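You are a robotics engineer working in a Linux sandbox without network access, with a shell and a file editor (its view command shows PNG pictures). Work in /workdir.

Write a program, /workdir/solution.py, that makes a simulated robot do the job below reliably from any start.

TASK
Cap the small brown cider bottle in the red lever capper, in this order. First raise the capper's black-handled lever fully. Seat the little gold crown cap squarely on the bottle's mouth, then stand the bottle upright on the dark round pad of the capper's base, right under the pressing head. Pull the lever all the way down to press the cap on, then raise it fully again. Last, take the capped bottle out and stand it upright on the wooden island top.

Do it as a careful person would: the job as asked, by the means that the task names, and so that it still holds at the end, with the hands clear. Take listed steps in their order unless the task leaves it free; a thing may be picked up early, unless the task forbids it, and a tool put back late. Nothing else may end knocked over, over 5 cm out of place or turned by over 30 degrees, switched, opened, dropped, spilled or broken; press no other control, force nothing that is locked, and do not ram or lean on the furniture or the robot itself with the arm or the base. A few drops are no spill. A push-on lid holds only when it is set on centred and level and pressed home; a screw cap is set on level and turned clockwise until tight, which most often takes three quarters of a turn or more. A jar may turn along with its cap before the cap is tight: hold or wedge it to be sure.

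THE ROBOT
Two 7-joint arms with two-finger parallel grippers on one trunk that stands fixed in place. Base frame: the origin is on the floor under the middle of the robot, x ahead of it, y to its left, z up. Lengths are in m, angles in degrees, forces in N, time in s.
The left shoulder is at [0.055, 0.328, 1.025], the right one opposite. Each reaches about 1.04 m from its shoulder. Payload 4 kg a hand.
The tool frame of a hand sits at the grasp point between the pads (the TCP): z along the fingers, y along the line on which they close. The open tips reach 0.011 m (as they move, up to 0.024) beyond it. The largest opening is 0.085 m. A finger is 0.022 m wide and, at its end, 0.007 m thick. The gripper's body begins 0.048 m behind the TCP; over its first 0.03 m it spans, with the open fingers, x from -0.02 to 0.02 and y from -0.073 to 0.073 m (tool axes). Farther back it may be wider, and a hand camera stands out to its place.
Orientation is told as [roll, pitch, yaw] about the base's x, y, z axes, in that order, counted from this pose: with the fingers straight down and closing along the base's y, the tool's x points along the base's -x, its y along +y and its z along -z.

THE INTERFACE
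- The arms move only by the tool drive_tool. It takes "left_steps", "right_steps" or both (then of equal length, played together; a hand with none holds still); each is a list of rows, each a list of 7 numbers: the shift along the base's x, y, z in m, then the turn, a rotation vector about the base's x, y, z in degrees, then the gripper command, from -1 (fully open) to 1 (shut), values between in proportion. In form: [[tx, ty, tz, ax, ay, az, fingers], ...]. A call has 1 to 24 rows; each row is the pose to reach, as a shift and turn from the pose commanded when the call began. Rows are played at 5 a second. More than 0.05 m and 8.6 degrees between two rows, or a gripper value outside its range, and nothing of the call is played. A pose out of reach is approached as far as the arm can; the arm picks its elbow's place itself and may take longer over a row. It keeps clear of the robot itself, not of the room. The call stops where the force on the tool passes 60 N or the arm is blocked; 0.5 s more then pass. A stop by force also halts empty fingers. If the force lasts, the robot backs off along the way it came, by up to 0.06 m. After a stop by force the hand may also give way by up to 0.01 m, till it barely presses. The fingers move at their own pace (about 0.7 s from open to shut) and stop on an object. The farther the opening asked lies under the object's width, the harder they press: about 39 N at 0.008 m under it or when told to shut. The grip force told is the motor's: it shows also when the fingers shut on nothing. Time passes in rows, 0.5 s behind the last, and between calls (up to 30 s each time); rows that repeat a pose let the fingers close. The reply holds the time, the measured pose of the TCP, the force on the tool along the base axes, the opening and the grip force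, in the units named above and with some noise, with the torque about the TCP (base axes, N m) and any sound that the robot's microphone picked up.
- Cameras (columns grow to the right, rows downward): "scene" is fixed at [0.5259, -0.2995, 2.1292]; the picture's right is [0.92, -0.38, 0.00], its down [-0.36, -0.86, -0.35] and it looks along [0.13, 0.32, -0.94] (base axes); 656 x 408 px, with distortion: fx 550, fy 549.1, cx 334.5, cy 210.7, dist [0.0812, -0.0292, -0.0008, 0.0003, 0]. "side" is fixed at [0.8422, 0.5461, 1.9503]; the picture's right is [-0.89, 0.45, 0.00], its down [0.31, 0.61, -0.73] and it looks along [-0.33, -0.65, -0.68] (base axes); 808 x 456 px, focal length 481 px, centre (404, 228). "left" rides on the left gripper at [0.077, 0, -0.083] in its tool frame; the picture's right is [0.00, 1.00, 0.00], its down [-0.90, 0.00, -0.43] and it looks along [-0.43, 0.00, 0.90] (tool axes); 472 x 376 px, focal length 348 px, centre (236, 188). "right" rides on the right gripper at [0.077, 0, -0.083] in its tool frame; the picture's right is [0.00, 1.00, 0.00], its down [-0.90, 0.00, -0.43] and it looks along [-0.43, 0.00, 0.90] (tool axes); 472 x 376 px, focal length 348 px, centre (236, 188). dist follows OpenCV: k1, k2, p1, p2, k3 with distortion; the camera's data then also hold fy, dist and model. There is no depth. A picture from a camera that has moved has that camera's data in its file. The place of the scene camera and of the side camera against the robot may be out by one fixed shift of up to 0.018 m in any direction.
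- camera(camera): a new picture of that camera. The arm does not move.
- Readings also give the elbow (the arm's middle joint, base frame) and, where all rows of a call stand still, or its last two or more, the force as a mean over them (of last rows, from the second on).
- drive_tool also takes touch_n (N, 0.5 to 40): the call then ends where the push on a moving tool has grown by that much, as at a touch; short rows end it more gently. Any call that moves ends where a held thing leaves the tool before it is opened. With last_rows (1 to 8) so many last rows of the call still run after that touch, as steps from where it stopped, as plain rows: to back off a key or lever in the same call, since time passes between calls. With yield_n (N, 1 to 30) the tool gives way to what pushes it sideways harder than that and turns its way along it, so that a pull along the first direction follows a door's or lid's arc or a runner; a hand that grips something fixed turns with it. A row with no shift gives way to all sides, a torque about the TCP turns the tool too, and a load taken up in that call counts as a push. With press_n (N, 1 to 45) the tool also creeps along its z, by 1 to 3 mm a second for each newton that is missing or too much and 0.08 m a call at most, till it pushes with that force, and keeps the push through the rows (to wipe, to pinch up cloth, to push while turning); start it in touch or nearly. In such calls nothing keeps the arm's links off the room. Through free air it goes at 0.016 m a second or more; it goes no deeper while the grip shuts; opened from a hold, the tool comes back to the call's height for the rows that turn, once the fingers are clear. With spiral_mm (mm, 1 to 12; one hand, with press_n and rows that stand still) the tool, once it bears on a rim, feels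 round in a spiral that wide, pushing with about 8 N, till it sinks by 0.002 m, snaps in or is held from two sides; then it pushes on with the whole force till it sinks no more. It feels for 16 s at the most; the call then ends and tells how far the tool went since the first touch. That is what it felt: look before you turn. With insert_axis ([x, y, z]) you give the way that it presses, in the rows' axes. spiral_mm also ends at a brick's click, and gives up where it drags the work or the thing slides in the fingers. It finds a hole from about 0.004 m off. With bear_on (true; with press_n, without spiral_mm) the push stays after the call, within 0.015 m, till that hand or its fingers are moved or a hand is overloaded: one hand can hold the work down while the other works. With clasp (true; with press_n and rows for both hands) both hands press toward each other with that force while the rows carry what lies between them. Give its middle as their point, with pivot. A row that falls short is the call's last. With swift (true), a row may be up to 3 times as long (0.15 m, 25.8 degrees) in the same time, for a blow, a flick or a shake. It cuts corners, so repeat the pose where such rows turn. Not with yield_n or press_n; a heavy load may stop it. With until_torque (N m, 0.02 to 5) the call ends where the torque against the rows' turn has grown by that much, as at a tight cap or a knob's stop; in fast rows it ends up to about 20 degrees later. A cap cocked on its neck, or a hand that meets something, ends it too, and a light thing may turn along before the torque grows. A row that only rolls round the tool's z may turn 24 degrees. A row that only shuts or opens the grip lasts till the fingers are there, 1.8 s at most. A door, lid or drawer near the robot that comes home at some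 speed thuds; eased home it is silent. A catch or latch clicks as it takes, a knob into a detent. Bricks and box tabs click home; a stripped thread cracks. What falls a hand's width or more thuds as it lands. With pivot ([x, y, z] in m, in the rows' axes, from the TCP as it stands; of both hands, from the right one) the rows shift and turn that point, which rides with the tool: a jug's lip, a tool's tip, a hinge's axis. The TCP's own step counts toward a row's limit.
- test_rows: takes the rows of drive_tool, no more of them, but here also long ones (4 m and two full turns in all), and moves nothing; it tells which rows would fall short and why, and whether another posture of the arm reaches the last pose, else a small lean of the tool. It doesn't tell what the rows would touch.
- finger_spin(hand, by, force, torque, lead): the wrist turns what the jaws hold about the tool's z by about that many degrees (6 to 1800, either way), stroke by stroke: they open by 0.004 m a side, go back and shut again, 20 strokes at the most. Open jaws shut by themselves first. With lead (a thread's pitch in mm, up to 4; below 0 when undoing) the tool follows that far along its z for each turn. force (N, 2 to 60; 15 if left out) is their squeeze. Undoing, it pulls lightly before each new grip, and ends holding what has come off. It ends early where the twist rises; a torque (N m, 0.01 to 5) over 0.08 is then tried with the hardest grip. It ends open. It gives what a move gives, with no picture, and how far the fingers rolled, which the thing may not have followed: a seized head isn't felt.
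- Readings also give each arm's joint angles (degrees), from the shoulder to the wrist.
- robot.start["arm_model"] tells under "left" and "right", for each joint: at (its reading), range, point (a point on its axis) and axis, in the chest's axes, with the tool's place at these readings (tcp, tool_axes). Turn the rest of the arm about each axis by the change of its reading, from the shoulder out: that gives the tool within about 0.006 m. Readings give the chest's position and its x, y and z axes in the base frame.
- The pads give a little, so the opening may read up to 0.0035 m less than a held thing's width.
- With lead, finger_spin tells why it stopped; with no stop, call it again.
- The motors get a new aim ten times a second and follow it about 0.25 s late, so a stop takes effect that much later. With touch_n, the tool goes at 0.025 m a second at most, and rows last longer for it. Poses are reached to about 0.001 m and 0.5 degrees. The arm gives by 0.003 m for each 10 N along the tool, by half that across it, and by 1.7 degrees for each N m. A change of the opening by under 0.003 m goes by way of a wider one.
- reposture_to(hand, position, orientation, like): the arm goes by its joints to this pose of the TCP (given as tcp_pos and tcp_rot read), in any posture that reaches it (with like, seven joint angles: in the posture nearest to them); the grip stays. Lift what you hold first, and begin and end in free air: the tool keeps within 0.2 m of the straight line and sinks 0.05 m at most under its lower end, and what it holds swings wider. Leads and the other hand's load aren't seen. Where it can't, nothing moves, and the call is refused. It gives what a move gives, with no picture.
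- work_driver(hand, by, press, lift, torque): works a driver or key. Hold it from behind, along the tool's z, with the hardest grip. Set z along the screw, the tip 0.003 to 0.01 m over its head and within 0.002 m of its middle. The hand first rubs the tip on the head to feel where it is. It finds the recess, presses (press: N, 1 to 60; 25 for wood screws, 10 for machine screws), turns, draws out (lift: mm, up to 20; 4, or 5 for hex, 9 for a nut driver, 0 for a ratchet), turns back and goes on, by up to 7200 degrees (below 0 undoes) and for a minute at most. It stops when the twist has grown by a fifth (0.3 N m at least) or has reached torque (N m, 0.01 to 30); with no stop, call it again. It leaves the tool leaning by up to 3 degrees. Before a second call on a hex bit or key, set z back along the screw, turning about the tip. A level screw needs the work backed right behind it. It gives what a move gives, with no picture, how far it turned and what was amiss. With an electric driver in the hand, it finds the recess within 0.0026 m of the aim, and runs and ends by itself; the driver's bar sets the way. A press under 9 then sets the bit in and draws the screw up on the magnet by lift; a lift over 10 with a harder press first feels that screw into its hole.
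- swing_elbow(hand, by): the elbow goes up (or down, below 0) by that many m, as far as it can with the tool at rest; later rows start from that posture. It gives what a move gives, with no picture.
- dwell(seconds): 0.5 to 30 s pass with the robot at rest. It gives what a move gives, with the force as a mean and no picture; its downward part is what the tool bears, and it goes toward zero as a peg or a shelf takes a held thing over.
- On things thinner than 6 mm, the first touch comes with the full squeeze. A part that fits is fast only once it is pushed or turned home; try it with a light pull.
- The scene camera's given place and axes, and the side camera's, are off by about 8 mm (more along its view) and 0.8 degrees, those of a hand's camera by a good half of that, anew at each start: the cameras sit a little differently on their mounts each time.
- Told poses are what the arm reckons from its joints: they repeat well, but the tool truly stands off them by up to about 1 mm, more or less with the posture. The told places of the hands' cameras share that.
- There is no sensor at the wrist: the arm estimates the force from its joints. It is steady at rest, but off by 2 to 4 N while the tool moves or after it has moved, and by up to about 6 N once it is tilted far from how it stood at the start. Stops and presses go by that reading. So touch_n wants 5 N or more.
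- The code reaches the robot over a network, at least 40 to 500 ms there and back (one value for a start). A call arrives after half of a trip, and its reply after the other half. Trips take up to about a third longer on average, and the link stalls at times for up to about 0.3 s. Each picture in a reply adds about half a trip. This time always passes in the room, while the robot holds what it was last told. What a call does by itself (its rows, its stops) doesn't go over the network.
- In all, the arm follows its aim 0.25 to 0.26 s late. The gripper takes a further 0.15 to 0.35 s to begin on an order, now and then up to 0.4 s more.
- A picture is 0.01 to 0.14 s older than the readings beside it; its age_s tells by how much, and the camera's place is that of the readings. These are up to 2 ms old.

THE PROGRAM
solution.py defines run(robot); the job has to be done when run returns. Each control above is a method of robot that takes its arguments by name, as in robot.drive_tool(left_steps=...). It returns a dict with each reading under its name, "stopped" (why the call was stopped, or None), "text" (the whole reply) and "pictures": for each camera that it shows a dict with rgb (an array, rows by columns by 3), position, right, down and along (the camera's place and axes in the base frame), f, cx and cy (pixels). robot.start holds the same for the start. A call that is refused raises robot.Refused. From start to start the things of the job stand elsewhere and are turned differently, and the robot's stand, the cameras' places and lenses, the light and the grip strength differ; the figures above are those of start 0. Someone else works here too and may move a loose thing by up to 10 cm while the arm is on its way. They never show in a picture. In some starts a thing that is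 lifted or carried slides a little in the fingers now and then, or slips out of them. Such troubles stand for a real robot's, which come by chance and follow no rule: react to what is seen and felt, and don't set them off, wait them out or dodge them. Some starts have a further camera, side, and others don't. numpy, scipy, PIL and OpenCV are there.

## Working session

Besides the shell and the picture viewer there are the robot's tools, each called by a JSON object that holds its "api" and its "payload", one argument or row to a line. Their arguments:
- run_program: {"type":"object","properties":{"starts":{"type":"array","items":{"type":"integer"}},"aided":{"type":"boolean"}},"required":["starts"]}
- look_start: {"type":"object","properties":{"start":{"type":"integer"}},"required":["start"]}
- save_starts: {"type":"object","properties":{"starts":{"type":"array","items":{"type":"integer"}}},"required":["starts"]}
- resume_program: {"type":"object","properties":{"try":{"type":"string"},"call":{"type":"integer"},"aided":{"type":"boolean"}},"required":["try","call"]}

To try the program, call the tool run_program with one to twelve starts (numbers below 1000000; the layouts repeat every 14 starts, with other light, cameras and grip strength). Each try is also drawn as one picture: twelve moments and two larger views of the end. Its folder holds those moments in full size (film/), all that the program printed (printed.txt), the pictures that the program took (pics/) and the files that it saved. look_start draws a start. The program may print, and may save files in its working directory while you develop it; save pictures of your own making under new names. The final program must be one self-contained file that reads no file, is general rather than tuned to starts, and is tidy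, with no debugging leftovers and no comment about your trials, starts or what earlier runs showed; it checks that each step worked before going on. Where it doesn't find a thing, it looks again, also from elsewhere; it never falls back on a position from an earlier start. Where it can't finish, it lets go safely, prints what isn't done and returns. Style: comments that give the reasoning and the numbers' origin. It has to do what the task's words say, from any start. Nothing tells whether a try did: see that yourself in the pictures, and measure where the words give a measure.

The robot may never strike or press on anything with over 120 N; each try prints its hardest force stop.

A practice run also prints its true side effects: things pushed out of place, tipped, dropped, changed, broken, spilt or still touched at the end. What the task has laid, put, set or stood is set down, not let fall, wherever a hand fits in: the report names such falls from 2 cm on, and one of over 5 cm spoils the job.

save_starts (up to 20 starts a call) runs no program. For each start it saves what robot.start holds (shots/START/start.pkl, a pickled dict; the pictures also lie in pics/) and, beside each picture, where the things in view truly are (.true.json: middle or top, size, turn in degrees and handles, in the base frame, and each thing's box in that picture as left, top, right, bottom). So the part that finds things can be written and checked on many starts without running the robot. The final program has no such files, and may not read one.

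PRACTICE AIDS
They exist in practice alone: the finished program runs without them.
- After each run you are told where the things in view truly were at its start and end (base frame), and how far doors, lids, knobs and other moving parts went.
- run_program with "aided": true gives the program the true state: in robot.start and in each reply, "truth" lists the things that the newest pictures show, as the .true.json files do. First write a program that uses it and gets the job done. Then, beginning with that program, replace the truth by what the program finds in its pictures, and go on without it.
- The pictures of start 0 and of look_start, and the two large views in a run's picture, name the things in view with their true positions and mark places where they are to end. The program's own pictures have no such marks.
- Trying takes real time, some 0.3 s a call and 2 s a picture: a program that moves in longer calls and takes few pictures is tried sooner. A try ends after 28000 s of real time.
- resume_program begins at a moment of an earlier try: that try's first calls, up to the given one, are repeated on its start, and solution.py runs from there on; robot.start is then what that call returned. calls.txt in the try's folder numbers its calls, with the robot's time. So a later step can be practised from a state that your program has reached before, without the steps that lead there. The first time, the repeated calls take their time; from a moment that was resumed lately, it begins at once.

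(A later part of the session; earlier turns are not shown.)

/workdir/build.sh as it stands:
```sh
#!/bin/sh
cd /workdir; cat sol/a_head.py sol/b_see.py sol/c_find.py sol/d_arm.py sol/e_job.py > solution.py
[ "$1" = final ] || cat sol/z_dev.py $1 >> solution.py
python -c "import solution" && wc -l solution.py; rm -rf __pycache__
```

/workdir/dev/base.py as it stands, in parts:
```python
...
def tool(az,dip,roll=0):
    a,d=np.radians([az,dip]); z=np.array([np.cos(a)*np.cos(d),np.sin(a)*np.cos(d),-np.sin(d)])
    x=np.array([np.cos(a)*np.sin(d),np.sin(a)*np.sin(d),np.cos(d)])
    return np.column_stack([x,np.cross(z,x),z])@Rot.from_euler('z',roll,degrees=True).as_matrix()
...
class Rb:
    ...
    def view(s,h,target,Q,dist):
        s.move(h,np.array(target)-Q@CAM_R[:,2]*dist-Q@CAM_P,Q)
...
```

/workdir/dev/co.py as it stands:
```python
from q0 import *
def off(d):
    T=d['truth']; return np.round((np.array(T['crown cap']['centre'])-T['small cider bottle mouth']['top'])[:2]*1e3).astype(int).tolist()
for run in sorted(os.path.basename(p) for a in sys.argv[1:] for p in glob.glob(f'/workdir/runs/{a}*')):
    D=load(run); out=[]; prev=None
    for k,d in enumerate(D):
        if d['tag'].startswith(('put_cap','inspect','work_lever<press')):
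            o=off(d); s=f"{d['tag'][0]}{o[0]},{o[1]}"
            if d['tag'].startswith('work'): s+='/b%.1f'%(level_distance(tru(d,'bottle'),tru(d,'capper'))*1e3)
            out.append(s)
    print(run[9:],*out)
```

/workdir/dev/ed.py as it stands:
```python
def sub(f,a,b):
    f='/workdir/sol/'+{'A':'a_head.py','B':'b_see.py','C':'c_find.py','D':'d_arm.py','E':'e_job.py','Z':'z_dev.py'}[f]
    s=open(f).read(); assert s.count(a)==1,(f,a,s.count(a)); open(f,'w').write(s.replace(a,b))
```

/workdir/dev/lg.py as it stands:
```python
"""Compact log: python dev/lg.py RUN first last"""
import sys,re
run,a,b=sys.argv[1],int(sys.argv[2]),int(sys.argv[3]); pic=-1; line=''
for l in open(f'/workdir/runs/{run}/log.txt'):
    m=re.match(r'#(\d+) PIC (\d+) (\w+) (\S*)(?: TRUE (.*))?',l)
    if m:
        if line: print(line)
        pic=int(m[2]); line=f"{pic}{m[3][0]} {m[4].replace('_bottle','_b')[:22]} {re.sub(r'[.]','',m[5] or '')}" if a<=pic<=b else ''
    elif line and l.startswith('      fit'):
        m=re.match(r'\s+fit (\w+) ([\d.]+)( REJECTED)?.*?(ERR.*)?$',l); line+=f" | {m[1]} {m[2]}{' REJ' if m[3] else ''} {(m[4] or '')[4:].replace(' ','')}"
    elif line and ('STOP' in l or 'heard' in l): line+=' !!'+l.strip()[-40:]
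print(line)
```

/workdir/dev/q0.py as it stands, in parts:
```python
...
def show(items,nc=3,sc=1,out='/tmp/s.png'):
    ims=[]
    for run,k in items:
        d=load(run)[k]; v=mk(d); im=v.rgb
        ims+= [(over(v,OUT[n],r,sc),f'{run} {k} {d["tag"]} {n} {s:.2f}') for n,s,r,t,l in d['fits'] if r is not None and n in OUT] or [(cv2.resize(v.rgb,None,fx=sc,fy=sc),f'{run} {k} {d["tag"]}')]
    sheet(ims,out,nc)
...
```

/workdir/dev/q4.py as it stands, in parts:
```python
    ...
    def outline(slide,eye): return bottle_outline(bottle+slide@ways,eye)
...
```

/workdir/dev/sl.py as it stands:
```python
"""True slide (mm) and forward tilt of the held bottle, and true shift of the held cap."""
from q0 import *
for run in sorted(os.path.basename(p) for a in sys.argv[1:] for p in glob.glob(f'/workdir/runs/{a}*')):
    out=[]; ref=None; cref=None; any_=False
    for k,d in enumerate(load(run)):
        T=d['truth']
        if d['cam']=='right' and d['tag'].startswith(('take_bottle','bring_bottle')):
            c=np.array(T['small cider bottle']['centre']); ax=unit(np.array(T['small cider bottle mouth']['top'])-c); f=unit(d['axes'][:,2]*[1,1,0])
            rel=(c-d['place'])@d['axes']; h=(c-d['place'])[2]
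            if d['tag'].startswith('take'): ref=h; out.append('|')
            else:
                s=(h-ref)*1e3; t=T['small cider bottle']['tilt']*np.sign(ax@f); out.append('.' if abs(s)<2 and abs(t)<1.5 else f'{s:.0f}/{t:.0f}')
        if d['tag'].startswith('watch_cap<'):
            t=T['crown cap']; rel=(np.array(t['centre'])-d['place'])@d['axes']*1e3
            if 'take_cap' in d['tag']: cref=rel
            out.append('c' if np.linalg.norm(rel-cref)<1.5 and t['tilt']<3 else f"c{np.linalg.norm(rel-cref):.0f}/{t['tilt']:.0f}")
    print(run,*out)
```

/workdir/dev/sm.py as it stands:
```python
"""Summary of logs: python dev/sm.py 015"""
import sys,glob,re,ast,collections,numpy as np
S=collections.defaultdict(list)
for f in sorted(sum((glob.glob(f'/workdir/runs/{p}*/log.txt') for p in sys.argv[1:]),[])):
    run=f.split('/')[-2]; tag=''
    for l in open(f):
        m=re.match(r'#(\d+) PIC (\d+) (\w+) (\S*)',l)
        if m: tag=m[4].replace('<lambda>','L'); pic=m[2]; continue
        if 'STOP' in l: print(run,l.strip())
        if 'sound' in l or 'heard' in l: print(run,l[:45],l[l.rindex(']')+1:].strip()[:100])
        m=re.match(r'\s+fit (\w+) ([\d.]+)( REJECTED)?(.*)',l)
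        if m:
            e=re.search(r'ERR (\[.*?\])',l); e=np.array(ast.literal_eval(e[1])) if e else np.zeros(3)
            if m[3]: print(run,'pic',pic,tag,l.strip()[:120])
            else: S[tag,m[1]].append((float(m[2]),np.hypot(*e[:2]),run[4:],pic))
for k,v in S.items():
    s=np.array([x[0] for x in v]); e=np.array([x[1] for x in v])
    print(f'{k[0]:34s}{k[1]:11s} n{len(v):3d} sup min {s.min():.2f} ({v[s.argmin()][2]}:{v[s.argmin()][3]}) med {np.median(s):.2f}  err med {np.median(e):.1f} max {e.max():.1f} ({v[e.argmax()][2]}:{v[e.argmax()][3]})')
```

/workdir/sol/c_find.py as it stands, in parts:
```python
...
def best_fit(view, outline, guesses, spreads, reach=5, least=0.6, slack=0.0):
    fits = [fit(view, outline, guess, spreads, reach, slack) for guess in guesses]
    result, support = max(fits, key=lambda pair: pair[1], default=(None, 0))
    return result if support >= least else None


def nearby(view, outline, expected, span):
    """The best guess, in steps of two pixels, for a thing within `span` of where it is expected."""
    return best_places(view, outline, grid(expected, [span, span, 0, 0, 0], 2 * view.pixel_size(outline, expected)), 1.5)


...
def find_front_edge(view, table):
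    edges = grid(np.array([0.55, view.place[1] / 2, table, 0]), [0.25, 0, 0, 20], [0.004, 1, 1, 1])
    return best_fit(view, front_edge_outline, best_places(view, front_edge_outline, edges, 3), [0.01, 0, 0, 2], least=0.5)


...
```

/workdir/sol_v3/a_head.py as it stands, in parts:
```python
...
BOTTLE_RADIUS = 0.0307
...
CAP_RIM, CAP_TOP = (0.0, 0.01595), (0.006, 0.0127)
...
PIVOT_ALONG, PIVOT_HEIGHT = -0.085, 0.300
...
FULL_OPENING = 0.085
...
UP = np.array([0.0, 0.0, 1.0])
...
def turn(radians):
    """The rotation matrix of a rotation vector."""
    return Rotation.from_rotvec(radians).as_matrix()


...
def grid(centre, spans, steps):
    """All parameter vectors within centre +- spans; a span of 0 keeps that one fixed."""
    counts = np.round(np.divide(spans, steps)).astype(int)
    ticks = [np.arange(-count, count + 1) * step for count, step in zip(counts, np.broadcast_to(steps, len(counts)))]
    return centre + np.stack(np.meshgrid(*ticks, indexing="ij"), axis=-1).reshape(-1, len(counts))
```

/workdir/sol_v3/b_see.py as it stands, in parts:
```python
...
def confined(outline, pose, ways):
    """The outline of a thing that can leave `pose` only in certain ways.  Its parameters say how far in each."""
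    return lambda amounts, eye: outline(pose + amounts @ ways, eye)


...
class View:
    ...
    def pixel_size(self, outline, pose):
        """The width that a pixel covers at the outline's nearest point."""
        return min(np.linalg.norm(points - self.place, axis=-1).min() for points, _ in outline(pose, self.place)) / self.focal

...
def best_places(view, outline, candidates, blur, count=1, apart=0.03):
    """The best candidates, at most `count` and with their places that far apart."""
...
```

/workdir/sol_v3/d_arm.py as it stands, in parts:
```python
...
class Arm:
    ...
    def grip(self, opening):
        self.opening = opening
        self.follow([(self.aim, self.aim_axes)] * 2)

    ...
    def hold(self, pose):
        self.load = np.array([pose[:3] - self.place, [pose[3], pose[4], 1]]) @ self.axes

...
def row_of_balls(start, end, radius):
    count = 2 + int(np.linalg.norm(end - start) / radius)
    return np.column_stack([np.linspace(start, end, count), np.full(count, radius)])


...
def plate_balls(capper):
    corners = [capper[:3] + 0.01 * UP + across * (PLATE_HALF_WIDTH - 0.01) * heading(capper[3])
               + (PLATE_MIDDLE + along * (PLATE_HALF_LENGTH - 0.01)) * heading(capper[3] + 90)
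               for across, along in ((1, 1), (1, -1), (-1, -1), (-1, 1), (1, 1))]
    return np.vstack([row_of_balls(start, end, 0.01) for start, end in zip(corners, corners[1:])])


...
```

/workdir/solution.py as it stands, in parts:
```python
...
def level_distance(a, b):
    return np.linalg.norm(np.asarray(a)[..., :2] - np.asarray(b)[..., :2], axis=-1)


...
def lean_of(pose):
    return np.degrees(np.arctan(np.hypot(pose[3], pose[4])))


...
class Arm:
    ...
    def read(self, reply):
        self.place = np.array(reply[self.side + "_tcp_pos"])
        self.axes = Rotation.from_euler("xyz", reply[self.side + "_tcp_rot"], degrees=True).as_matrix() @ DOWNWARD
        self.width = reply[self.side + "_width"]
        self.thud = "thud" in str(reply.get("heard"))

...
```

```bash
cd /workdir; python dev/sm.py 021 | cut -c1-170; for d in runs/021*; do echo $d $(cat $d/printed.txt); done; cd dev; python co.py 021; python sl.py 021 | cut -c1-200
```

```text
021_start246 pic 34 look_at_bottle<carry_bottle fit pad_rim 0.50 REJECTED [766.6, -108.9, 860.0] [-0.3, 90.0] ERR [-0.4, 1.1, -0.0]
survey                            finger      n 24 sup min 0.91 (start239:0) med 0.96  err med 0.0 max 0.0 (start236:0)
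locate_capper<survey              plate       n 12 sup min 0.96 (start247:2) med 0.97  err med 1.1 max 3.1 (start246:2)
L<survey                          front_edge  n 12 sup min 0.88 (start236:3) med 1.00  err med 0.0 max 0.0 (start236:3)
L<survey                          bottle      n 12 sup min 0.77 (start244:4) med 0.95  err med 2.9 max 5.4 (start242:4)
L<raise_lever                     lever       n 12 sup min 0.61 (start247:5) med 0.70  err med 0.9 max 2.8 (start247:5)
locate_capper<watch_capper        plate       n 37 sup min 0.79 (start243:34) med 0.90  err med 2.1 max 6.8 (start241:6)
work_lever<raise_lever            lever       n 24 sup min 0.89 (start237:7) med 0.95  err med 0.8 max 1.7 (start237:9)
turn_lever<work_lever             lever       n 24 sup min 0.87 (start242:8) med 1.00  err med 0.9 max 1.7 (start246:47)
finder<seek_cap                   cap         n 12 sup min 0.83 (start242:10) med 0.99  err med 1.2 max 2.6 (start237:10)
take_cap<seat_cap                 cap         n 36 sup min 0.73 (start236:13) med 0.98  err med 0.7 max 2.5 (start239:11)
watch_cap<take_cap                cap         n 12 sup min 0.71 (start244:14) med 0.80  err med 0.6 max 2.3 (start237:14)
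watch_cap<put_cap                 cap         n 36 sup min 0.70 (start242:17) med 0.84  err med 0.7 max 2.0 (start237:15)
watch_cap<put_cap                 mouth       n 24 sup min 0.96 (start236:16) med 1.00  err med 0.6 max 2.3 (start237:15)
put_cap<seat_cap                  cap         n 12 sup min 0.75 (start244:18) med 0.83  err med 0.6 max 1.5 (start239:18)
inspect_bottle<carry_bottle       bottle      n 50 sup min 0.86 (start246:19) med 0.93  err med 2.4 max 4.8 (start245:19)
inspect_bottle<carry_bottle       cap         n 50 sup min 0.83 (start241:52) med 0.92  err med 2.7 max 5.2 (start243:39)
look_at_bottle<carry_bottle       bottle      n 50 sup min 0.63 (start246:21) med 0.91  err med 1.3 max 4.2 (start240:20)
take_bottle<carry_bottle          bottle      n 25 sup min 0.71 (start247:22) med 0.97  err med 0.5 max 1.8 (start237:42)
bring_bottle<put_bottle           bottle      n142 sup min 0.67 (start247:23) med 0.89  err med 0.6 max 5.7 (start246:40)
straighten_bottle<put_bottle      bottle      n 52 sup min 0.75 (start246:39) med 0.89  err med 0.4 max 2.2 (start246:38)
look_at_bottle<put_bottle         bottle      n 25 sup min 0.72 (start246:62) med 0.91  err med 1.0 max 2.8 (start240:51)
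look_at_bottle<put_bottle         pad_rim     n 13 sup min 0.71 (start246:31) med 0.92  err med 0.9 max 1.8 (start240:32)
work_lever<press                  lever       n 24 sup min 0.85 (start236:37) med 0.93  err med 1.3 max 2.0 (start246:46)
look_at_bottle<carry_bottle       pad_rim     n 25 sup min 0.60 (start238:39) med 0.92  err med 0.9 max 2.2 (start247:40)
straighten_bottle<bring_bottle    bottle      n  3 sup min 0.80 (start239:29) med 0.88  err med 0.7 max 1.3 (start242:47)
runs/021_start236
runs/021_start237
runs/021_start238
runs/021_start239
runs/021_start240
runs/021_start241
runs/021_start242
runs/021_start243
runs/021_start244
runs/021_start245
runs/021_start246
runs/021_start247
236 p0,1 i0,1 i0,1 w0,1/b1.4 w0,1/b1.4 i0,1 i0,1
237 p0,1 i0,1 i0,0 w0,0/b1.0 w0,0/b1.0 i0,0 i0,0
238 p0,0 i0,0 i-1,0 w-1,0/b2.0 w-1,0/b2.0 i-1,0 i-1,-1
239 p-1,0 i-1,0 i0,1 w0,1/b1.4 w0,1/b1.4 i0,1 i-1,0
240 p0,1 i0,1 i1,0 w1,0/b1.4 w1,0/b1.4 i1,0 i1,1
241 p0,1 i0,1 i1,0 w1,0/b1.0 w1,0/b1.0 i1,0 i0,1
242 p0,0 i0,0 i0,1 w0,1/b1.0 w0,0/b1.0 i0,0 i0,0
243 p0,0 i0,0 i0,0 w0,0/b2.0 w0,0/b2.0 i0,0 i0,0
244 p0,0 i0,0 i0,0 w0,0/b1.4 w0,0/b1.4 i0,0 i1,0
245 p-1,0 i-1,0 i0,2 w0,2/b1.0 w0,2/b1.0 i0,2 i-1,0
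246 p0,0 i0,0 i1,0 i1,0 i2,0 w2,0/b2.2 w2,0/b2.2 i2,0 i-1,-3
247 p0,0 i0,0 i0,1 w0,1/b1.0 w0,1/b1.0 i0,1 i-1,0
021_start236 c c4/1 c4/1 c3/1 | . . . . . . | . . . . . .
021_start237 c c c c2/0 | . . . . . . | . . . . . .
021_start238 c c c c | . . . . . | . . . . .
021_start239 c c c c2/0 | . . . . . . | . . . . . .
021_start240 c c c c | . . . . . . | . . . . . .
021_start241 c c c c | . . . . . . | . . . . . .
021_start242 c c c c | . . . . . . | . . -7/-2 -8/-2 -8/-2 -8/-2
021_start243 c c c c | . . . . . . | . . . . . .
021_start244 c c c c | . . . . . . | . . . . . .
021_start245 c c c c | . . . . . . | . . . . . .
021_start246 c c c2/0 c2/0 | . . . . . | . -1/2 | . -0/2 -0/2 -0/2 -1/2
021_start247 c c c c | . . . . . . | . . . . . .
```

```bash
cd /workdir; python dev/lg.py 021_start246 62 135 2>/dev/null | cut -c1-170 | head -120; cd dev; python -c "
from q0 import *
show([('021_start246',21),('021_start246',31),('021_start246',34),('021_start247',22),('021_start238',39)],nc=3)"
```

```text
62r look_at_b<put_b b[606 180 860] 0 c[ 605  177 1100] 0 | bottle 0.72 [-0.1,1.0,-2.4]
63r inspect_b<carry_b b[606 180 860] 0 c[ 605  177 1100] 0 | bottle 0.86 [0.5,2.9,-4.7] | cap 0.85 [1.9,3.5,-4.3]
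```

View /tmp/s.png

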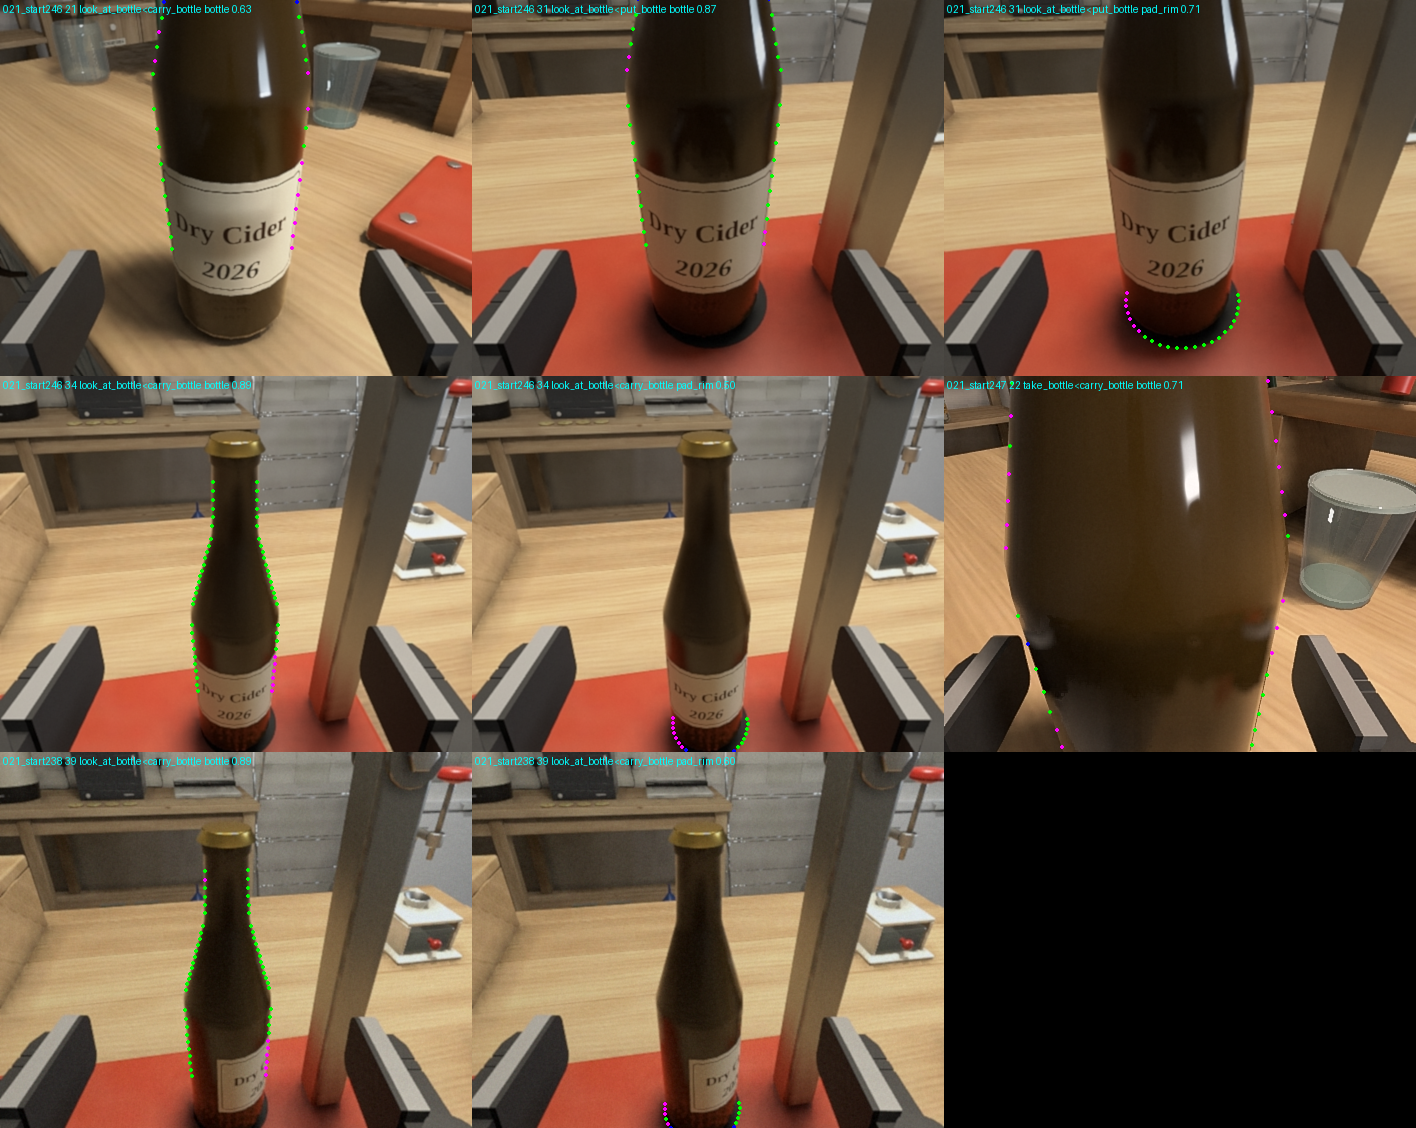

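```bash
cd /workdir; python dev/lg.py 021_start246 19 47 | cut -c1-190; grep -n "stand_bottle\|take_bottle" runs/021_start246/log.txt | grep -v PIC | cut -c1-130 | head -40
```

```text
19r inspect_b<carry_b b[596 182 860] 0 c[ 596  182 1100] 0 | bottle 0.86 [0.5,1.8,-3.8] | cap 0.90 [1.6,2.6,-3.7]
20r look_at_b<carry_b b[596 182 860] 0 c[ 596  182 1100] 0 | bottle 0.86 [1.0,1.2,-2.0]
21r look_at_b<carry_b b[596 182 860] 0 c[ 596  182 1100] 0 | bottle 0.63 [-0.9,0.0,-1.8]
22r take_b<carry_b b[596 182 860] 0 c[ 596  182 1100] 0 | bottle 0.96 [-0.5,-0.2,-1.0]
23r bring_b<put_b b[597 182 905] 0 c[ 597  182 1145] 0 | bottle 0.85 [-2.2,0,0]slide-1.7
24l straighten_b<put_b b[597 182 905] 0 c[ 597  182 1145] 0 | bottle 1.00 [-0.3,0,0]
25r bring_b<put_b b[638  91 905] 0 c[ 639   92 1145] 0 | bottle 0.76 [-0.5,0,0]slide0.2
26r bring_b<put_b b[679   1 905] 0 c[6790e+02 1000e+00 1145e+03] 0 | bottle 0.76 [-3.6,0,0]slide-3.4
27r bring_b<put_b b[720 -89 905] 0 c[ 721  -89 1145] 0 | bottle 0.80 [-0.4,0,0]slide0.4
28l locate_capper<watch_ca b[721 -90 905] 0 c[ 722  -90 1145] 0 | plate 0.84 [1.2,-0.7,-0.0]
29r bring_b<put_b b[ 767 -106  906] 0 c[ 768 -106 1146] 0 | bottle 0.76 [-2.7,0,0]slide-2.0
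30l straighten_b<put_b b[ 767 -106  906] 0 c[ 768 -107 1146] 0 | bottle 0.82 [-1.7,0,0]
31r look_at_b<put_b b[ 767 -107  880] 0 c[ 768 -107 1120] 0 | bottle 0.87 [-0.0,0.2,-0.8] | pad_rim 0.71 [-0.9,0.1,-0.0]
32r inspect_b<carry_b b[ 767 -107  880] 0 c[ 768 -107 1120] 0 | bottle 0.91 [2.2,1.1,-4.1] | cap 0.96 [2.5,0.7,-3.7]
33r inspect_b<carry_b b[ 767 -107  880] 0 c[ 768 -107 1120] 0 | bottle 0.89 [2.6,1.2,-4.3] | cap 0.94 [2.4,1.0,-3.7]
34r look_at_b<carry_b b[ 767 -107  880] 0 c[ 768 -107 1120] 0 | bottle 0.89 [1.8,0.7,-1.9] | pad_rim 0.50 REJ [-0.4,1.1,-0.0]
35r look_at_b<carry_b b[ 767 -107  880] 0 c[ 768 -107 1120] 0 | bottle 0.80 [-0.2,0.7,-1.0] | pad_rim 0.71 [-0.7,0.7,-0.0]
36r take_b<carry_b b[ 767 -107  880] 0 c[ 768 -107 1120] 0 | bottle 0.97 [0.2,-0.0,-1.6]
37r bring_b<put_b b[ 767 -108  907] 0 c[ 768 -108 1147] 0 | bottle 0.89 [-3.8,0,0]slide-1.6
38l straighten_b<put_b b[ 767 -108  906] 0 c[ 768 -108 1146] 0 | bottle 0.84 [-2.2,0,0]
39l straighten_b<put_b b[ 765 -107  906] 2 c[ 773 -109 1146] 2 | bottle 0.75 [0.2,0,0]
40r bring_b<put_b b[ 764 -108  906] 2 c[ 772 -111 1146] 2 | bottle 0.85 [-5.7,0,0]slide-4.0
41l locate_capper<watch_ca b[ 764 -108  906] 2 c[ 772 -110 1146] 2 | plate 0.87 [1.7,-0.5,-0.0]
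42l straighten_b<put_b b[ 764 -108  906] 2 c[ 772 -110 1146] 2 | bottle 0.77 [-0.3,0,0]
43r look_at_b<put_b b[ 765 -109  880] 0 c[ 767 -109 1120] 0 | bottle 0.81 [-1.2,0.4,-1.2] | pad_rim 0.83 [-1.4,0.6,-0.0]
44r inspect_b<carry_b b[ 765 -109  880] 0 c[ 767 -109 1120] 0 | bottle 0.89 [1.9,1.1,-4.3] | cap 0.96 [3.0,0.3,-3.9]
45l locate_capper<watch_ca b[ 765 -109  880] 0 c[ 767 -109 1120] 0 | plate 0.98 [1.9,-0.2,-0.0]
46r work_lever<press b[ 765 -109  880] 0 c[ 767 -109 1120] 0 | lever 0.93 [-1.4,1.4,-0.0]-0.1
47r turn_lever<work_lever b[ 765 -109  880] 0 c[ 767 -109 1120] 0 | lever 1.00 [-1.4,1.0,-0.0]0.2

96:#71 t112 r take_bottle<carry_bottle         [0.5923 0.1793 0.9431] F [-2.7, 1.7, 1.6] w 0.0848 J [56, 53, 18, 110, 0, -64, -14]
99:#73 t114 r take_bottle<carry_bottle         [0.5925 0.179  0.943 ] F [-2.7, 0.8, 1.5] w 0.0615 J [56, 53, 18, 110, 0, -64, -14]
121:#87 t131 r stand_bottle<put_bottle          [ 0.7625 -0.1054  0.9857] F [-3.1, 0.4, -2.8] w 0.0615 J [56, 54, 34, 99, -56, -41
122:#88 t132 r stand_bottle<put_bottle          [ 0.7627 -0.1054  0.9832] F [-0.6, 1.0, -2.7] w 0.0615 J [56, 54, 34, 99, -56, -42
123:#89 t132 r stand_bottle<put_bottle          [ 0.7624 -0.1057  0.9799] F [-1.5, 2.0, -1.7] w 0.0615 J [56, 55, 34, 99, -56, -42
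124:#90 t133 r stand_bottle<put_bottle          [ 0.7629 -0.1058  0.9774] F [-1.5, 1.3, -2.8] w 0.0615 J [56, 55, 34, 99, -56, -42
125:#91 t134 r stand_bottle<put_bottle          [ 0.7621 -0.1063  0.9735] F [-1.8, 1.8, -3.0] w 0.0615 J [56, 55, 34, 99, -56, -42
126:#92 t135 r stand_bottle<put_bottle          [ 0.762  -0.1056  0.971 ] F [-2.2, 1.8, -1.2] w 0.0615 J [56, 56, 34, 99, -56, -42
127:#93 t136 r stand_bottle<put_bottle          [ 0.7624 -0.1058  0.9681] F [-2.0, 0.1, -2.3] w 0.0615 J [56, 56, 34, 99, -56, -43
128:#94 t137 r stand_bottle<put_bottle          [ 0.7626 -0.1059  0.9655] F [-1.2, 0.5, -3.4] w 0.0615 J [56, 56, 34, 99, -56, -43
129:#95 t138 r stand_bottle<put_bottle          [ 0.7628 -0.1058  0.9633] F [-1.2, 2.4, -0.5] w 0.0615 J [56, 57, 34, 99, -56, -43
130:#96 t139 r stand_bottle<put_bottle          [ 0.7625 -0.1057  0.9632] F [0.4, 2.4, 5.3] w 0.0615 J [56, 57, 34, 99, -56, -43, 
131:#97 t140 r stand_bottle<put_bottle          [ 0.7625 -0.1057  0.9632] F [-0.8, 2.1, 0.4] w 0.0615 J [56, 57, 34, 99, -56, -43,
132:#98 t142 r stand_bottle<put_bottle          [ 0.7629 -0.1057  0.9643] F [-2.7, 1.6, 4.2] w 0.0853 J [56, 57, 34, 99, -56, -43,
154:#110 t156 r take_bottle<carry_bottle         [ 0.7634 -0.1059  0.9642] F [-2.6, 2.2, 3.1] w 0.0853 J [56, 57, 34, 99, -56, -43
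157:#112 t159 r take_bottle<carry_bottle         [ 0.7627 -0.1052  0.965 ] F [-3.0, 2.6, 2.6] w 0.0615 J [56, 57, 34, 99, -56, -43
173:#122 t167 r stand_bottle<put_bottle          [ 0.7619 -0.1082  0.9885] F [-2.1, 2.7, -1.2] w 0.0615 J [56, 52, 35, 99, -57, -3
174:#123 t168 r stand_bottle<put_bottle          [ 0.7622 -0.1082  0.9857] F [-1.8, 1.6, -1.9] w 0.0615 J [56, 53, 34, 99, -57, -3
175:#124 t169 r stand_bottle<put_bottle          [ 0.762  -0.1085  0.9821] F [-2.3, 1.0, -1.7] w 0.0615 J [56, 53, 34, 99, -56, -3
176:#125 t170 r stand_bottle<put_bottle          [ 0.7623 -0.1087  0.9799] F [-2.0, 1.3, -2.8] w 0.0615 J [56, 54, 34, 99, -56, -3
177:#126 t172 r stand_bottle<put_bottle          [ 0.7615 -0.1069  0.9774] F [-1.7, 1.4, -2.8] w 0.0615 J [56, 54, 34, 99, -56, -4
178:#127 t173 r stand_bottle<put_bottle          [ 0.761  -0.1085  0.9742] F [-2.9, 2.2, -3.2] w 0.0615 J [56, 54, 34, 100, -56, -
179:#128 t174 r stand_bottle<put_bottle          [ 0.7618 -0.1079  0.9714] F [-1.2, 0.8, -2.0] w 0.0615 J [55, 54, 34, 99, -56, -4
180:#129 t175 r stand_bottle<put_bottle          [ 0.7621 -0.108   0.9677] F [-1.8, 0.7, -3.4] w 0.0615 J [55, 55, 34, 99, -56, -4
181:#130 t176 r stand_bottle<put_bottle          [ 0.7621 -0.1079  0.9659] F [-0.2, 2.2, 0.3] w 0.0615 J [55, 55, 34, 99, -56, -41
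182:#131 t177 r stand_bottle<put_bottle          [ 0.7618 -0.1082  0.9656] F [-3.4, 1.9, 5.3] w 0.0615 J [55, 55, 34, 99, -55, -41
183:#132 t178 r stand_bottle<put_bottle          [ 0.7622 -0.1082  0.9658] F [-1.3, 2.8, 1.2] w 0.0615 J [55, 55, 34, 99, -56, -41
184:#133 t180 r stand_bottle<put_bottle          [ 0.7621 -0.1082  0.9661] F [-0.3, 1.6, 2.0] w 0.0853 J [55, 55, 34, 99, -56, -40
226:#161 t224 r take_bottle<carry_bottle         [ 0.7601 -0.1074  0.9636] F [-0.4, 0.9, 2.0] w 0.0848 J [54, 56, 31, 100, -55, -4
229:#163 t226 r take_bottle<carry_bottle         [ 0.7605 -0.1074  0.9639] F [-2.9, 1.7, 4.2] w 0.0615 J [54, 56, 31, 100, -55, -4
252:#178 t243 r stand_bottle<put_bottle          [0.6047 0.1793 0.97  ] F [-3.9, 2.1, -4.7] w 0.0615 J [53, 48, 14, 108, 2, -55, -
253:#179 t244 r stand_bottle<put_bottle          [0.6048 0.1793 0.9666] F [-2.5, 1.7, -4.6] w 0.0615 J [53, 48, 14, 108, 1, -55, -
254:#180 t245 r stand_bottle<put_bottle          [0.6046 0.1794 0.9642] F [-3.3, 1.5, -2.9] w 0.0615 J [53, 48, 14, 108, 1, -56, -
255:#181 t246 r stand_bottle<put_bottle          [0.6041 0.179  0.9611] F [-1.6, 1.8, -3.0] w 0.0615 J [53, 49, 14, 108, 1, -56, -
256:#182 t247 r stand_bottle<put_bottle          [0.6044 0.1792 0.9577] F [-2.4, 2.9, -3.4] w 0.0615 J [52, 49, 14, 108, 1, -56, -
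257:#183 t248 r stand_bottle<put_bottle          [0.6047 0.1791 0.9548] F [-2.5, 3.6, -3.9] w 0.0615 J [52, 50, 14, 108, 1, -57, -
258:#184 t249 r stand_bottle<put_bottle          [0.6047 0.1793 0.9514] F [-3.1, 2.6, -3.3] w 0.0615 J [52, 50, 14, 108, 1, -57, -
259:#185 t250 r stand_bottle<put_bottle          [0.6048 0.1794 0.9491] F [-1.6, 1.3, -4.6] w 0.0615 J [52, 50, 14, 108, 1, -58, -
260:#186 t251 r stand_bottle<put_bottle          [0.6041 0.1791 0.9455] F [-2.6, 1.4, -3.1] w 0.0615 J [52, 51, 14, 108, 1, -58, -
261:#187 t252 r stand_bottle<put_bottle          [0.6045 0.1794 0.9452] F [-2.7, 1.1, 0.3] w 0.0615 J [52, 51, 13, 108, 1, -58, -1
```

```bash
cd /workdir/dev; python - <<'EOF'
from ed import sub
sub('C','''    The height is fitted too, since the table's is only known to 5 mm.  One flank
    alone would give a support of a half, so clearly more is asked for.
''','''    The height is fitted too, since the table's is only known to 5 mm.  The pale
    label can cost a third of the support, while one flank alone gives a half.
''')
sub('C','reach=10, least=0.62, slack=0.0006)','reach=10, least=0.55, slack=0.0006)')
sub('E','''        """The bottle's place on the pad is seen to 2 mm.  Each further try is judged 1 mm more leniently."""
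        return level_distance(self.bottle, self.capper) < 0.002 + 0.001 * self.pad_tries''',
'''        """Within 3 mm all its foot is on the pad.  Each set-down jogs the loose cap, so it earns 1 mm more."""
        return level_distance(self.bottle, self.capper) < 0.003 + 0.001 * self.pad_tries''')
sub('E','''        """A bottle held or let go aslant throws its cap off.  The left camera sees a tilt to about a degree."""''',
'''        """A bottle let go 6 degrees aslant rocks its cap off.  The left camera sees a tilt to 2 degrees or better."""''')
sub('E','lean_of(tilt) < 2:','lean_of(tilt) < 2.5:')
EOF
cd ..; ./build.sh final; awk 'length>120{print FILENAME": "FNR": "length}' sol/[a-e]_*.py; python -m pyflakes solution.py 2>&1 | head; python - <<'EOF'
import ast,re
src=open('/workdir/solution.py').read(); t=ast.parse(src)
names=[n.name for n in ast.walk(t) if isinstance(n,(ast.FunctionDef,ast.ClassDef))]+[x.id for n in t.body if isinstance(n,ast.Assign) for tg in n.targets for x in ast.walk(tg) if isinstance(x,ast.Name)]
print([n for n in names if len(re.findall(r'\b'+n+r'\b',src))<2])
EOF
```

```text
1332 solution.py
sol/b_see.py: 166: 126
sol/b_see.py: 171: 122
sol/c_find.py: 13: 121
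sol/c_find.py: 64: 122
sol/d_arm.py: 38: 123
sol/d_arm.py: 47: 122
sol/d_arm.py: 124: 121
sol/d_arm.py: 150: 124
sol/d_arm.py: 157: 128
python3.13: No module named pyflakes
[]
```

```bash
cd /workdir/dev; python - <<'EOF'
from ed import sub
# ---- b_see
sub('B','''    Each finger has a light strip on the side toward the camera, and a dark pad.
''','''    Each finger has a light strip on the side toward the camera, and a dark pad.
    Their corners were measured from pictures, with the stated opening as the scale.
''')
sub('B','''        return min(np.linalg.norm(points - self.place, axis=-1).min() for points, _ in outline(pose, self.place)) / self.focal
''','''        points = np.vstack([points for points, _ in outline(pose, self.place)])
        return np.linalg.norm(points - self.place, axis=-1).min() / self.focal
''')
sub('B','''        rays = np.column_stack([(step * np.column_stack([columns, rows]) - self.centre) / self.focal, np.ones(len(rows))])
        rays = rays @ self.axes.T
''','''        slopes = (step * np.column_stack([columns, rows]) - self.centre) / self.focal
        rays = np.column_stack([slopes, np.ones(len(rows))]) @ self.axes.T
''')
sub('B','''        The logarithm of the brightness makes this independent of the light.
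        Slopes along the outline count against it, so that clutter earns nothing.
''','''        The logarithm of the brightness makes this independent of the light; the
        15 grey levels added keep the grain in dark parts from counting.  Slopes
        along the outline count against it, so that clutter earns nothing.
''')
sub('B','''    """A picture with the place and axes (right, down, along) of its camera."""
''','''    """A picture with the place and axes (right, down, along) of its camera.  `free` marks the pixels that count."""
''')
# ---- c_find
sub('C','''# Each finder returns what it measured, or None.  Things in plain sight get a
# support of 0.7 to 1, and chance likenesses less than 0.55.
''','''# Each finder returns what it measured, or None.  A coarse search gives guesses,
# and a fit sharpens them.  A thing in plain sight gets a support of 0.7 to 1 and
# a chance likeness about 0.4; the least that is accepted lies between the two.
# "find" searches widely, "check" only near where the thing should be.
''')
sub('C','''    return best_places(view, outline, grid(expected, [span, span, 0, 0, 0], 2 * view.pixel_size(outline, expected)), 1.5)
''','''    step = 2 * view.pixel_size(outline, expected)
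    return best_places(view, outline, grid(expected, [span, span, 0, 0, 0], step), 1.5)
''')
sub('C','''def find_front_edge(view, table):
    edges = grid(np.array([0.55, view.place[1] / 2, table, 0]), [0.25, 0, 0, 20], [0.004, 1, 1, 1])
    return best_fit(view, front_edge_outline, best_places(view, front_edge_outline, edges, 3), [0.01, 0, 0, 2], least=0.5)
''','''def find_front_edge(view, table):
    """Anywhere from 0.3 to 0.8 m ahead of the robot, and up to 20 degrees askew."""
    edges = grid(np.array([0.55, view.place[1] / 2, table, 0]), [0.25, 0, 0, 20], [0.004, 1, 1, 1])
    guesses = best_places(view, front_edge_outline, edges, 3)
    return best_fit(view, front_edge_outline, guesses, [0.01, 0, 0, 2], least=0.5)
''')
sub('C','''    found = best_fit(view, confined(bottle_outline, bottle, ways), guesses, [0.01, 0.001, 0.01], 10, 0.45, 0.0006)
''','''    outline = confined(bottle_outline, bottle, ways)
    found = best_fit(view, outline, guesses, [0.01, 0.001, 0.01], reach=10, least=0.45, slack=0.0006)
''')
sub('C','''    return best_fit(view, cap_outline, guesses, [0.003, 0.003, 0, 0, 0], 2, least)''','''    return best_fit(view, cap_outline, guesses, [0.003, 0.003, 0, 0, 0], reach=2, least=least)''')
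sub('C','''    found = best_fit(view, cap_outline, nearby(view, cap_outline, cap, span), [0.003, 0.003, play, 0.1, 0.1], 3)
''','''    guesses = nearby(view, cap_outline, cap, span)
    found = best_fit(view, cap_outline, guesses, [0.003, 0.003, play, 0.1, 0.1], reach=3)
''')
sub('C','''    """`play` is how unsure its height is."""''','''    """`span` is how unsure its place is, and `play` its height."""''')
# ---- d_arm
sub('D','''        """The wrist, 0.31 m behind the TCP, can be 0.27 to 0.70 m from the shoulder; a margin is kept."""''',
'''        """By the arm's model the wrist, 0.31 m behind the TCP, can be 0.27 to 0.70 m from the shoulder."""''')
sub('D','''        self.read(self.robot.reposture_to(hand=self.side, position=place.tolist(), orientation=angles.tolist(), like=like))
''','''        reply = self.robot.reposture_to(hand=self.side, position=place.tolist(), orientation=angles.tolist(), like=like)
        self.read(reply)
''')
sub('D','''        """Go through the poses on straight lines.  Returns False if the arm was stopped or fell short."""
''','''        """Go through the poses on straight lines.  Returns False if the arm was stopped or fell short.

        The robot takes 24 rows a call, with at most 0.05 m and 8.6 degrees between them.
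        """
''')
sub('D','''            rows = [np.r_[place - self.aim, Rotation.from_matrix(axes @ self.aim_axes.T).as_rotvec(degrees=True), fingers]
                    for place, axes in part]
''','''            rows = [np.r_[place - self.aim, np.degrees(twist(self.aim_axes, axes)), fingers] for place, axes in part]
''')
sub('D','''        twist = Rotation.from_matrix(end_axes @ start_axes.T).as_rotvec()
        count = int(np.ceil(max(1, np.linalg.norm(end - start) / step, np.degrees(np.linalg.norm(twist)) / swing)))
        steps += [(start + (end - start) * k / count, turn(twist * k / count) @ start_axes) for k in range(1, count + 1)]
''','''        shift, rotation = end - start, twist(start_axes, end_axes)
        count = int(np.ceil(max(1, np.linalg.norm(shift) / step, np.degrees(np.linalg.norm(rotation)) / swing)))
        shares = np.arange(1, count + 1) / count
        steps += [(start + share * shift, turn(share * rotation) @ start_axes) for share in shares]
''')
sub('A','''def heading(azimuth):''','''def twist(start_axes, end_axes):
    """The rotation vector, in radians, that turns the one set of axes into the other."""
    return Rotation.from_matrix(end_axes @ start_axes.T).as_rotvec()


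def heading(azimuth):''')
sub('D','''        # The fingers are left out.  Their tips swing forward from 11 to 24 mm as they close.
        half, tip = self.width / 2, 0.024 - 0.013 * (self.width / FULL_OPENING) ** 2
        section''','''        # The fingers are left out; this is their section, from the inner corner of the tip.
        half, tip = self.width / 2, tip_reach(self.width)
        section''')
sub('D','''class Arm:
''','''def tip_reach(opening):
    """The fingertips swing forward from 11 to 24 mm beyond the TCP as they close."""
    return 0.024 - 0.013 * (opening / FULL_OPENING) ** 2


class Arm:
''')
sub('D','''    finger, tip = opening / 2 + 0.004, 0.024 - 0.013 * (opening / FULL_OPENING) ** 2
''','''    """In tool axes, from the robot's description and from pictures of the hand."""
    finger, tip = opening / 2 + 0.004, tip_reach(opening)
''')
sub('D','''    return np.vstack([row_of_balls(foot, shoulder, BOTTLE_RADIUS + 0.008), row_of_balls(shoulder, top, CAP_RIM[1] + 0.008)])
''','''    return np.vstack([row_of_balls(foot, shoulder, BOTTLE_RADIUS + 0.008),
                      row_of_balls(shoulder, top, CAP_RIM[1] + 0.008)])
''')
sub('D','''    return np.vstack([row_of_balls(pivot - PIVOT_HEIGHT * UP, pivot, 0.022), row_of_balls(pivot, pivot + 0.32 * outward, 0.018),
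                      row_of_balls(head, head - 0.035 * upper, 0.028)])
''','''    return np.vstack([row_of_balls(pivot - PIVOT_HEIGHT * UP, pivot, 0.022),
                      row_of_balls(pivot, pivot + 0.32 * outward, 0.018),
                      row_of_balls(head, head - 0.035 * upper, 0.028)])
''')
sub('D','''def plate_balls(capper):
''','''def plate_balls(capper):
    """The rim of the plate, which is 20 mm high."""
''')
sub('D','''    def grip(self, opening):
''','''    def grip(self, opening):
        """Rows that repeat the pose give the fingers time."""
''')
sub('D','''    def hold(self, pose):
''','''    def hold(self, pose):
        """Note that the thing with this pose now rides with the tool."""
''')
EOF
cd ..; grep -n "twist" sol/[a-e]_*.py | cut -c1-140
```

```text
sol/a_head.py:64:def twist(start_axes, end_axes):
sol/d_arm.py:56:            rows = [np.r_[place - self.aim, np.degrees(twist(self.aim_axes, axes)), fingers] for place, axes in part]
sol/d_arm.py:132:        shift, rotation = end - start, twist(start_axes, end_axes)
sol/e_job.py:15:# Postures with the elbow up and the wrist untwisted; all later poses can be reached from them.
```

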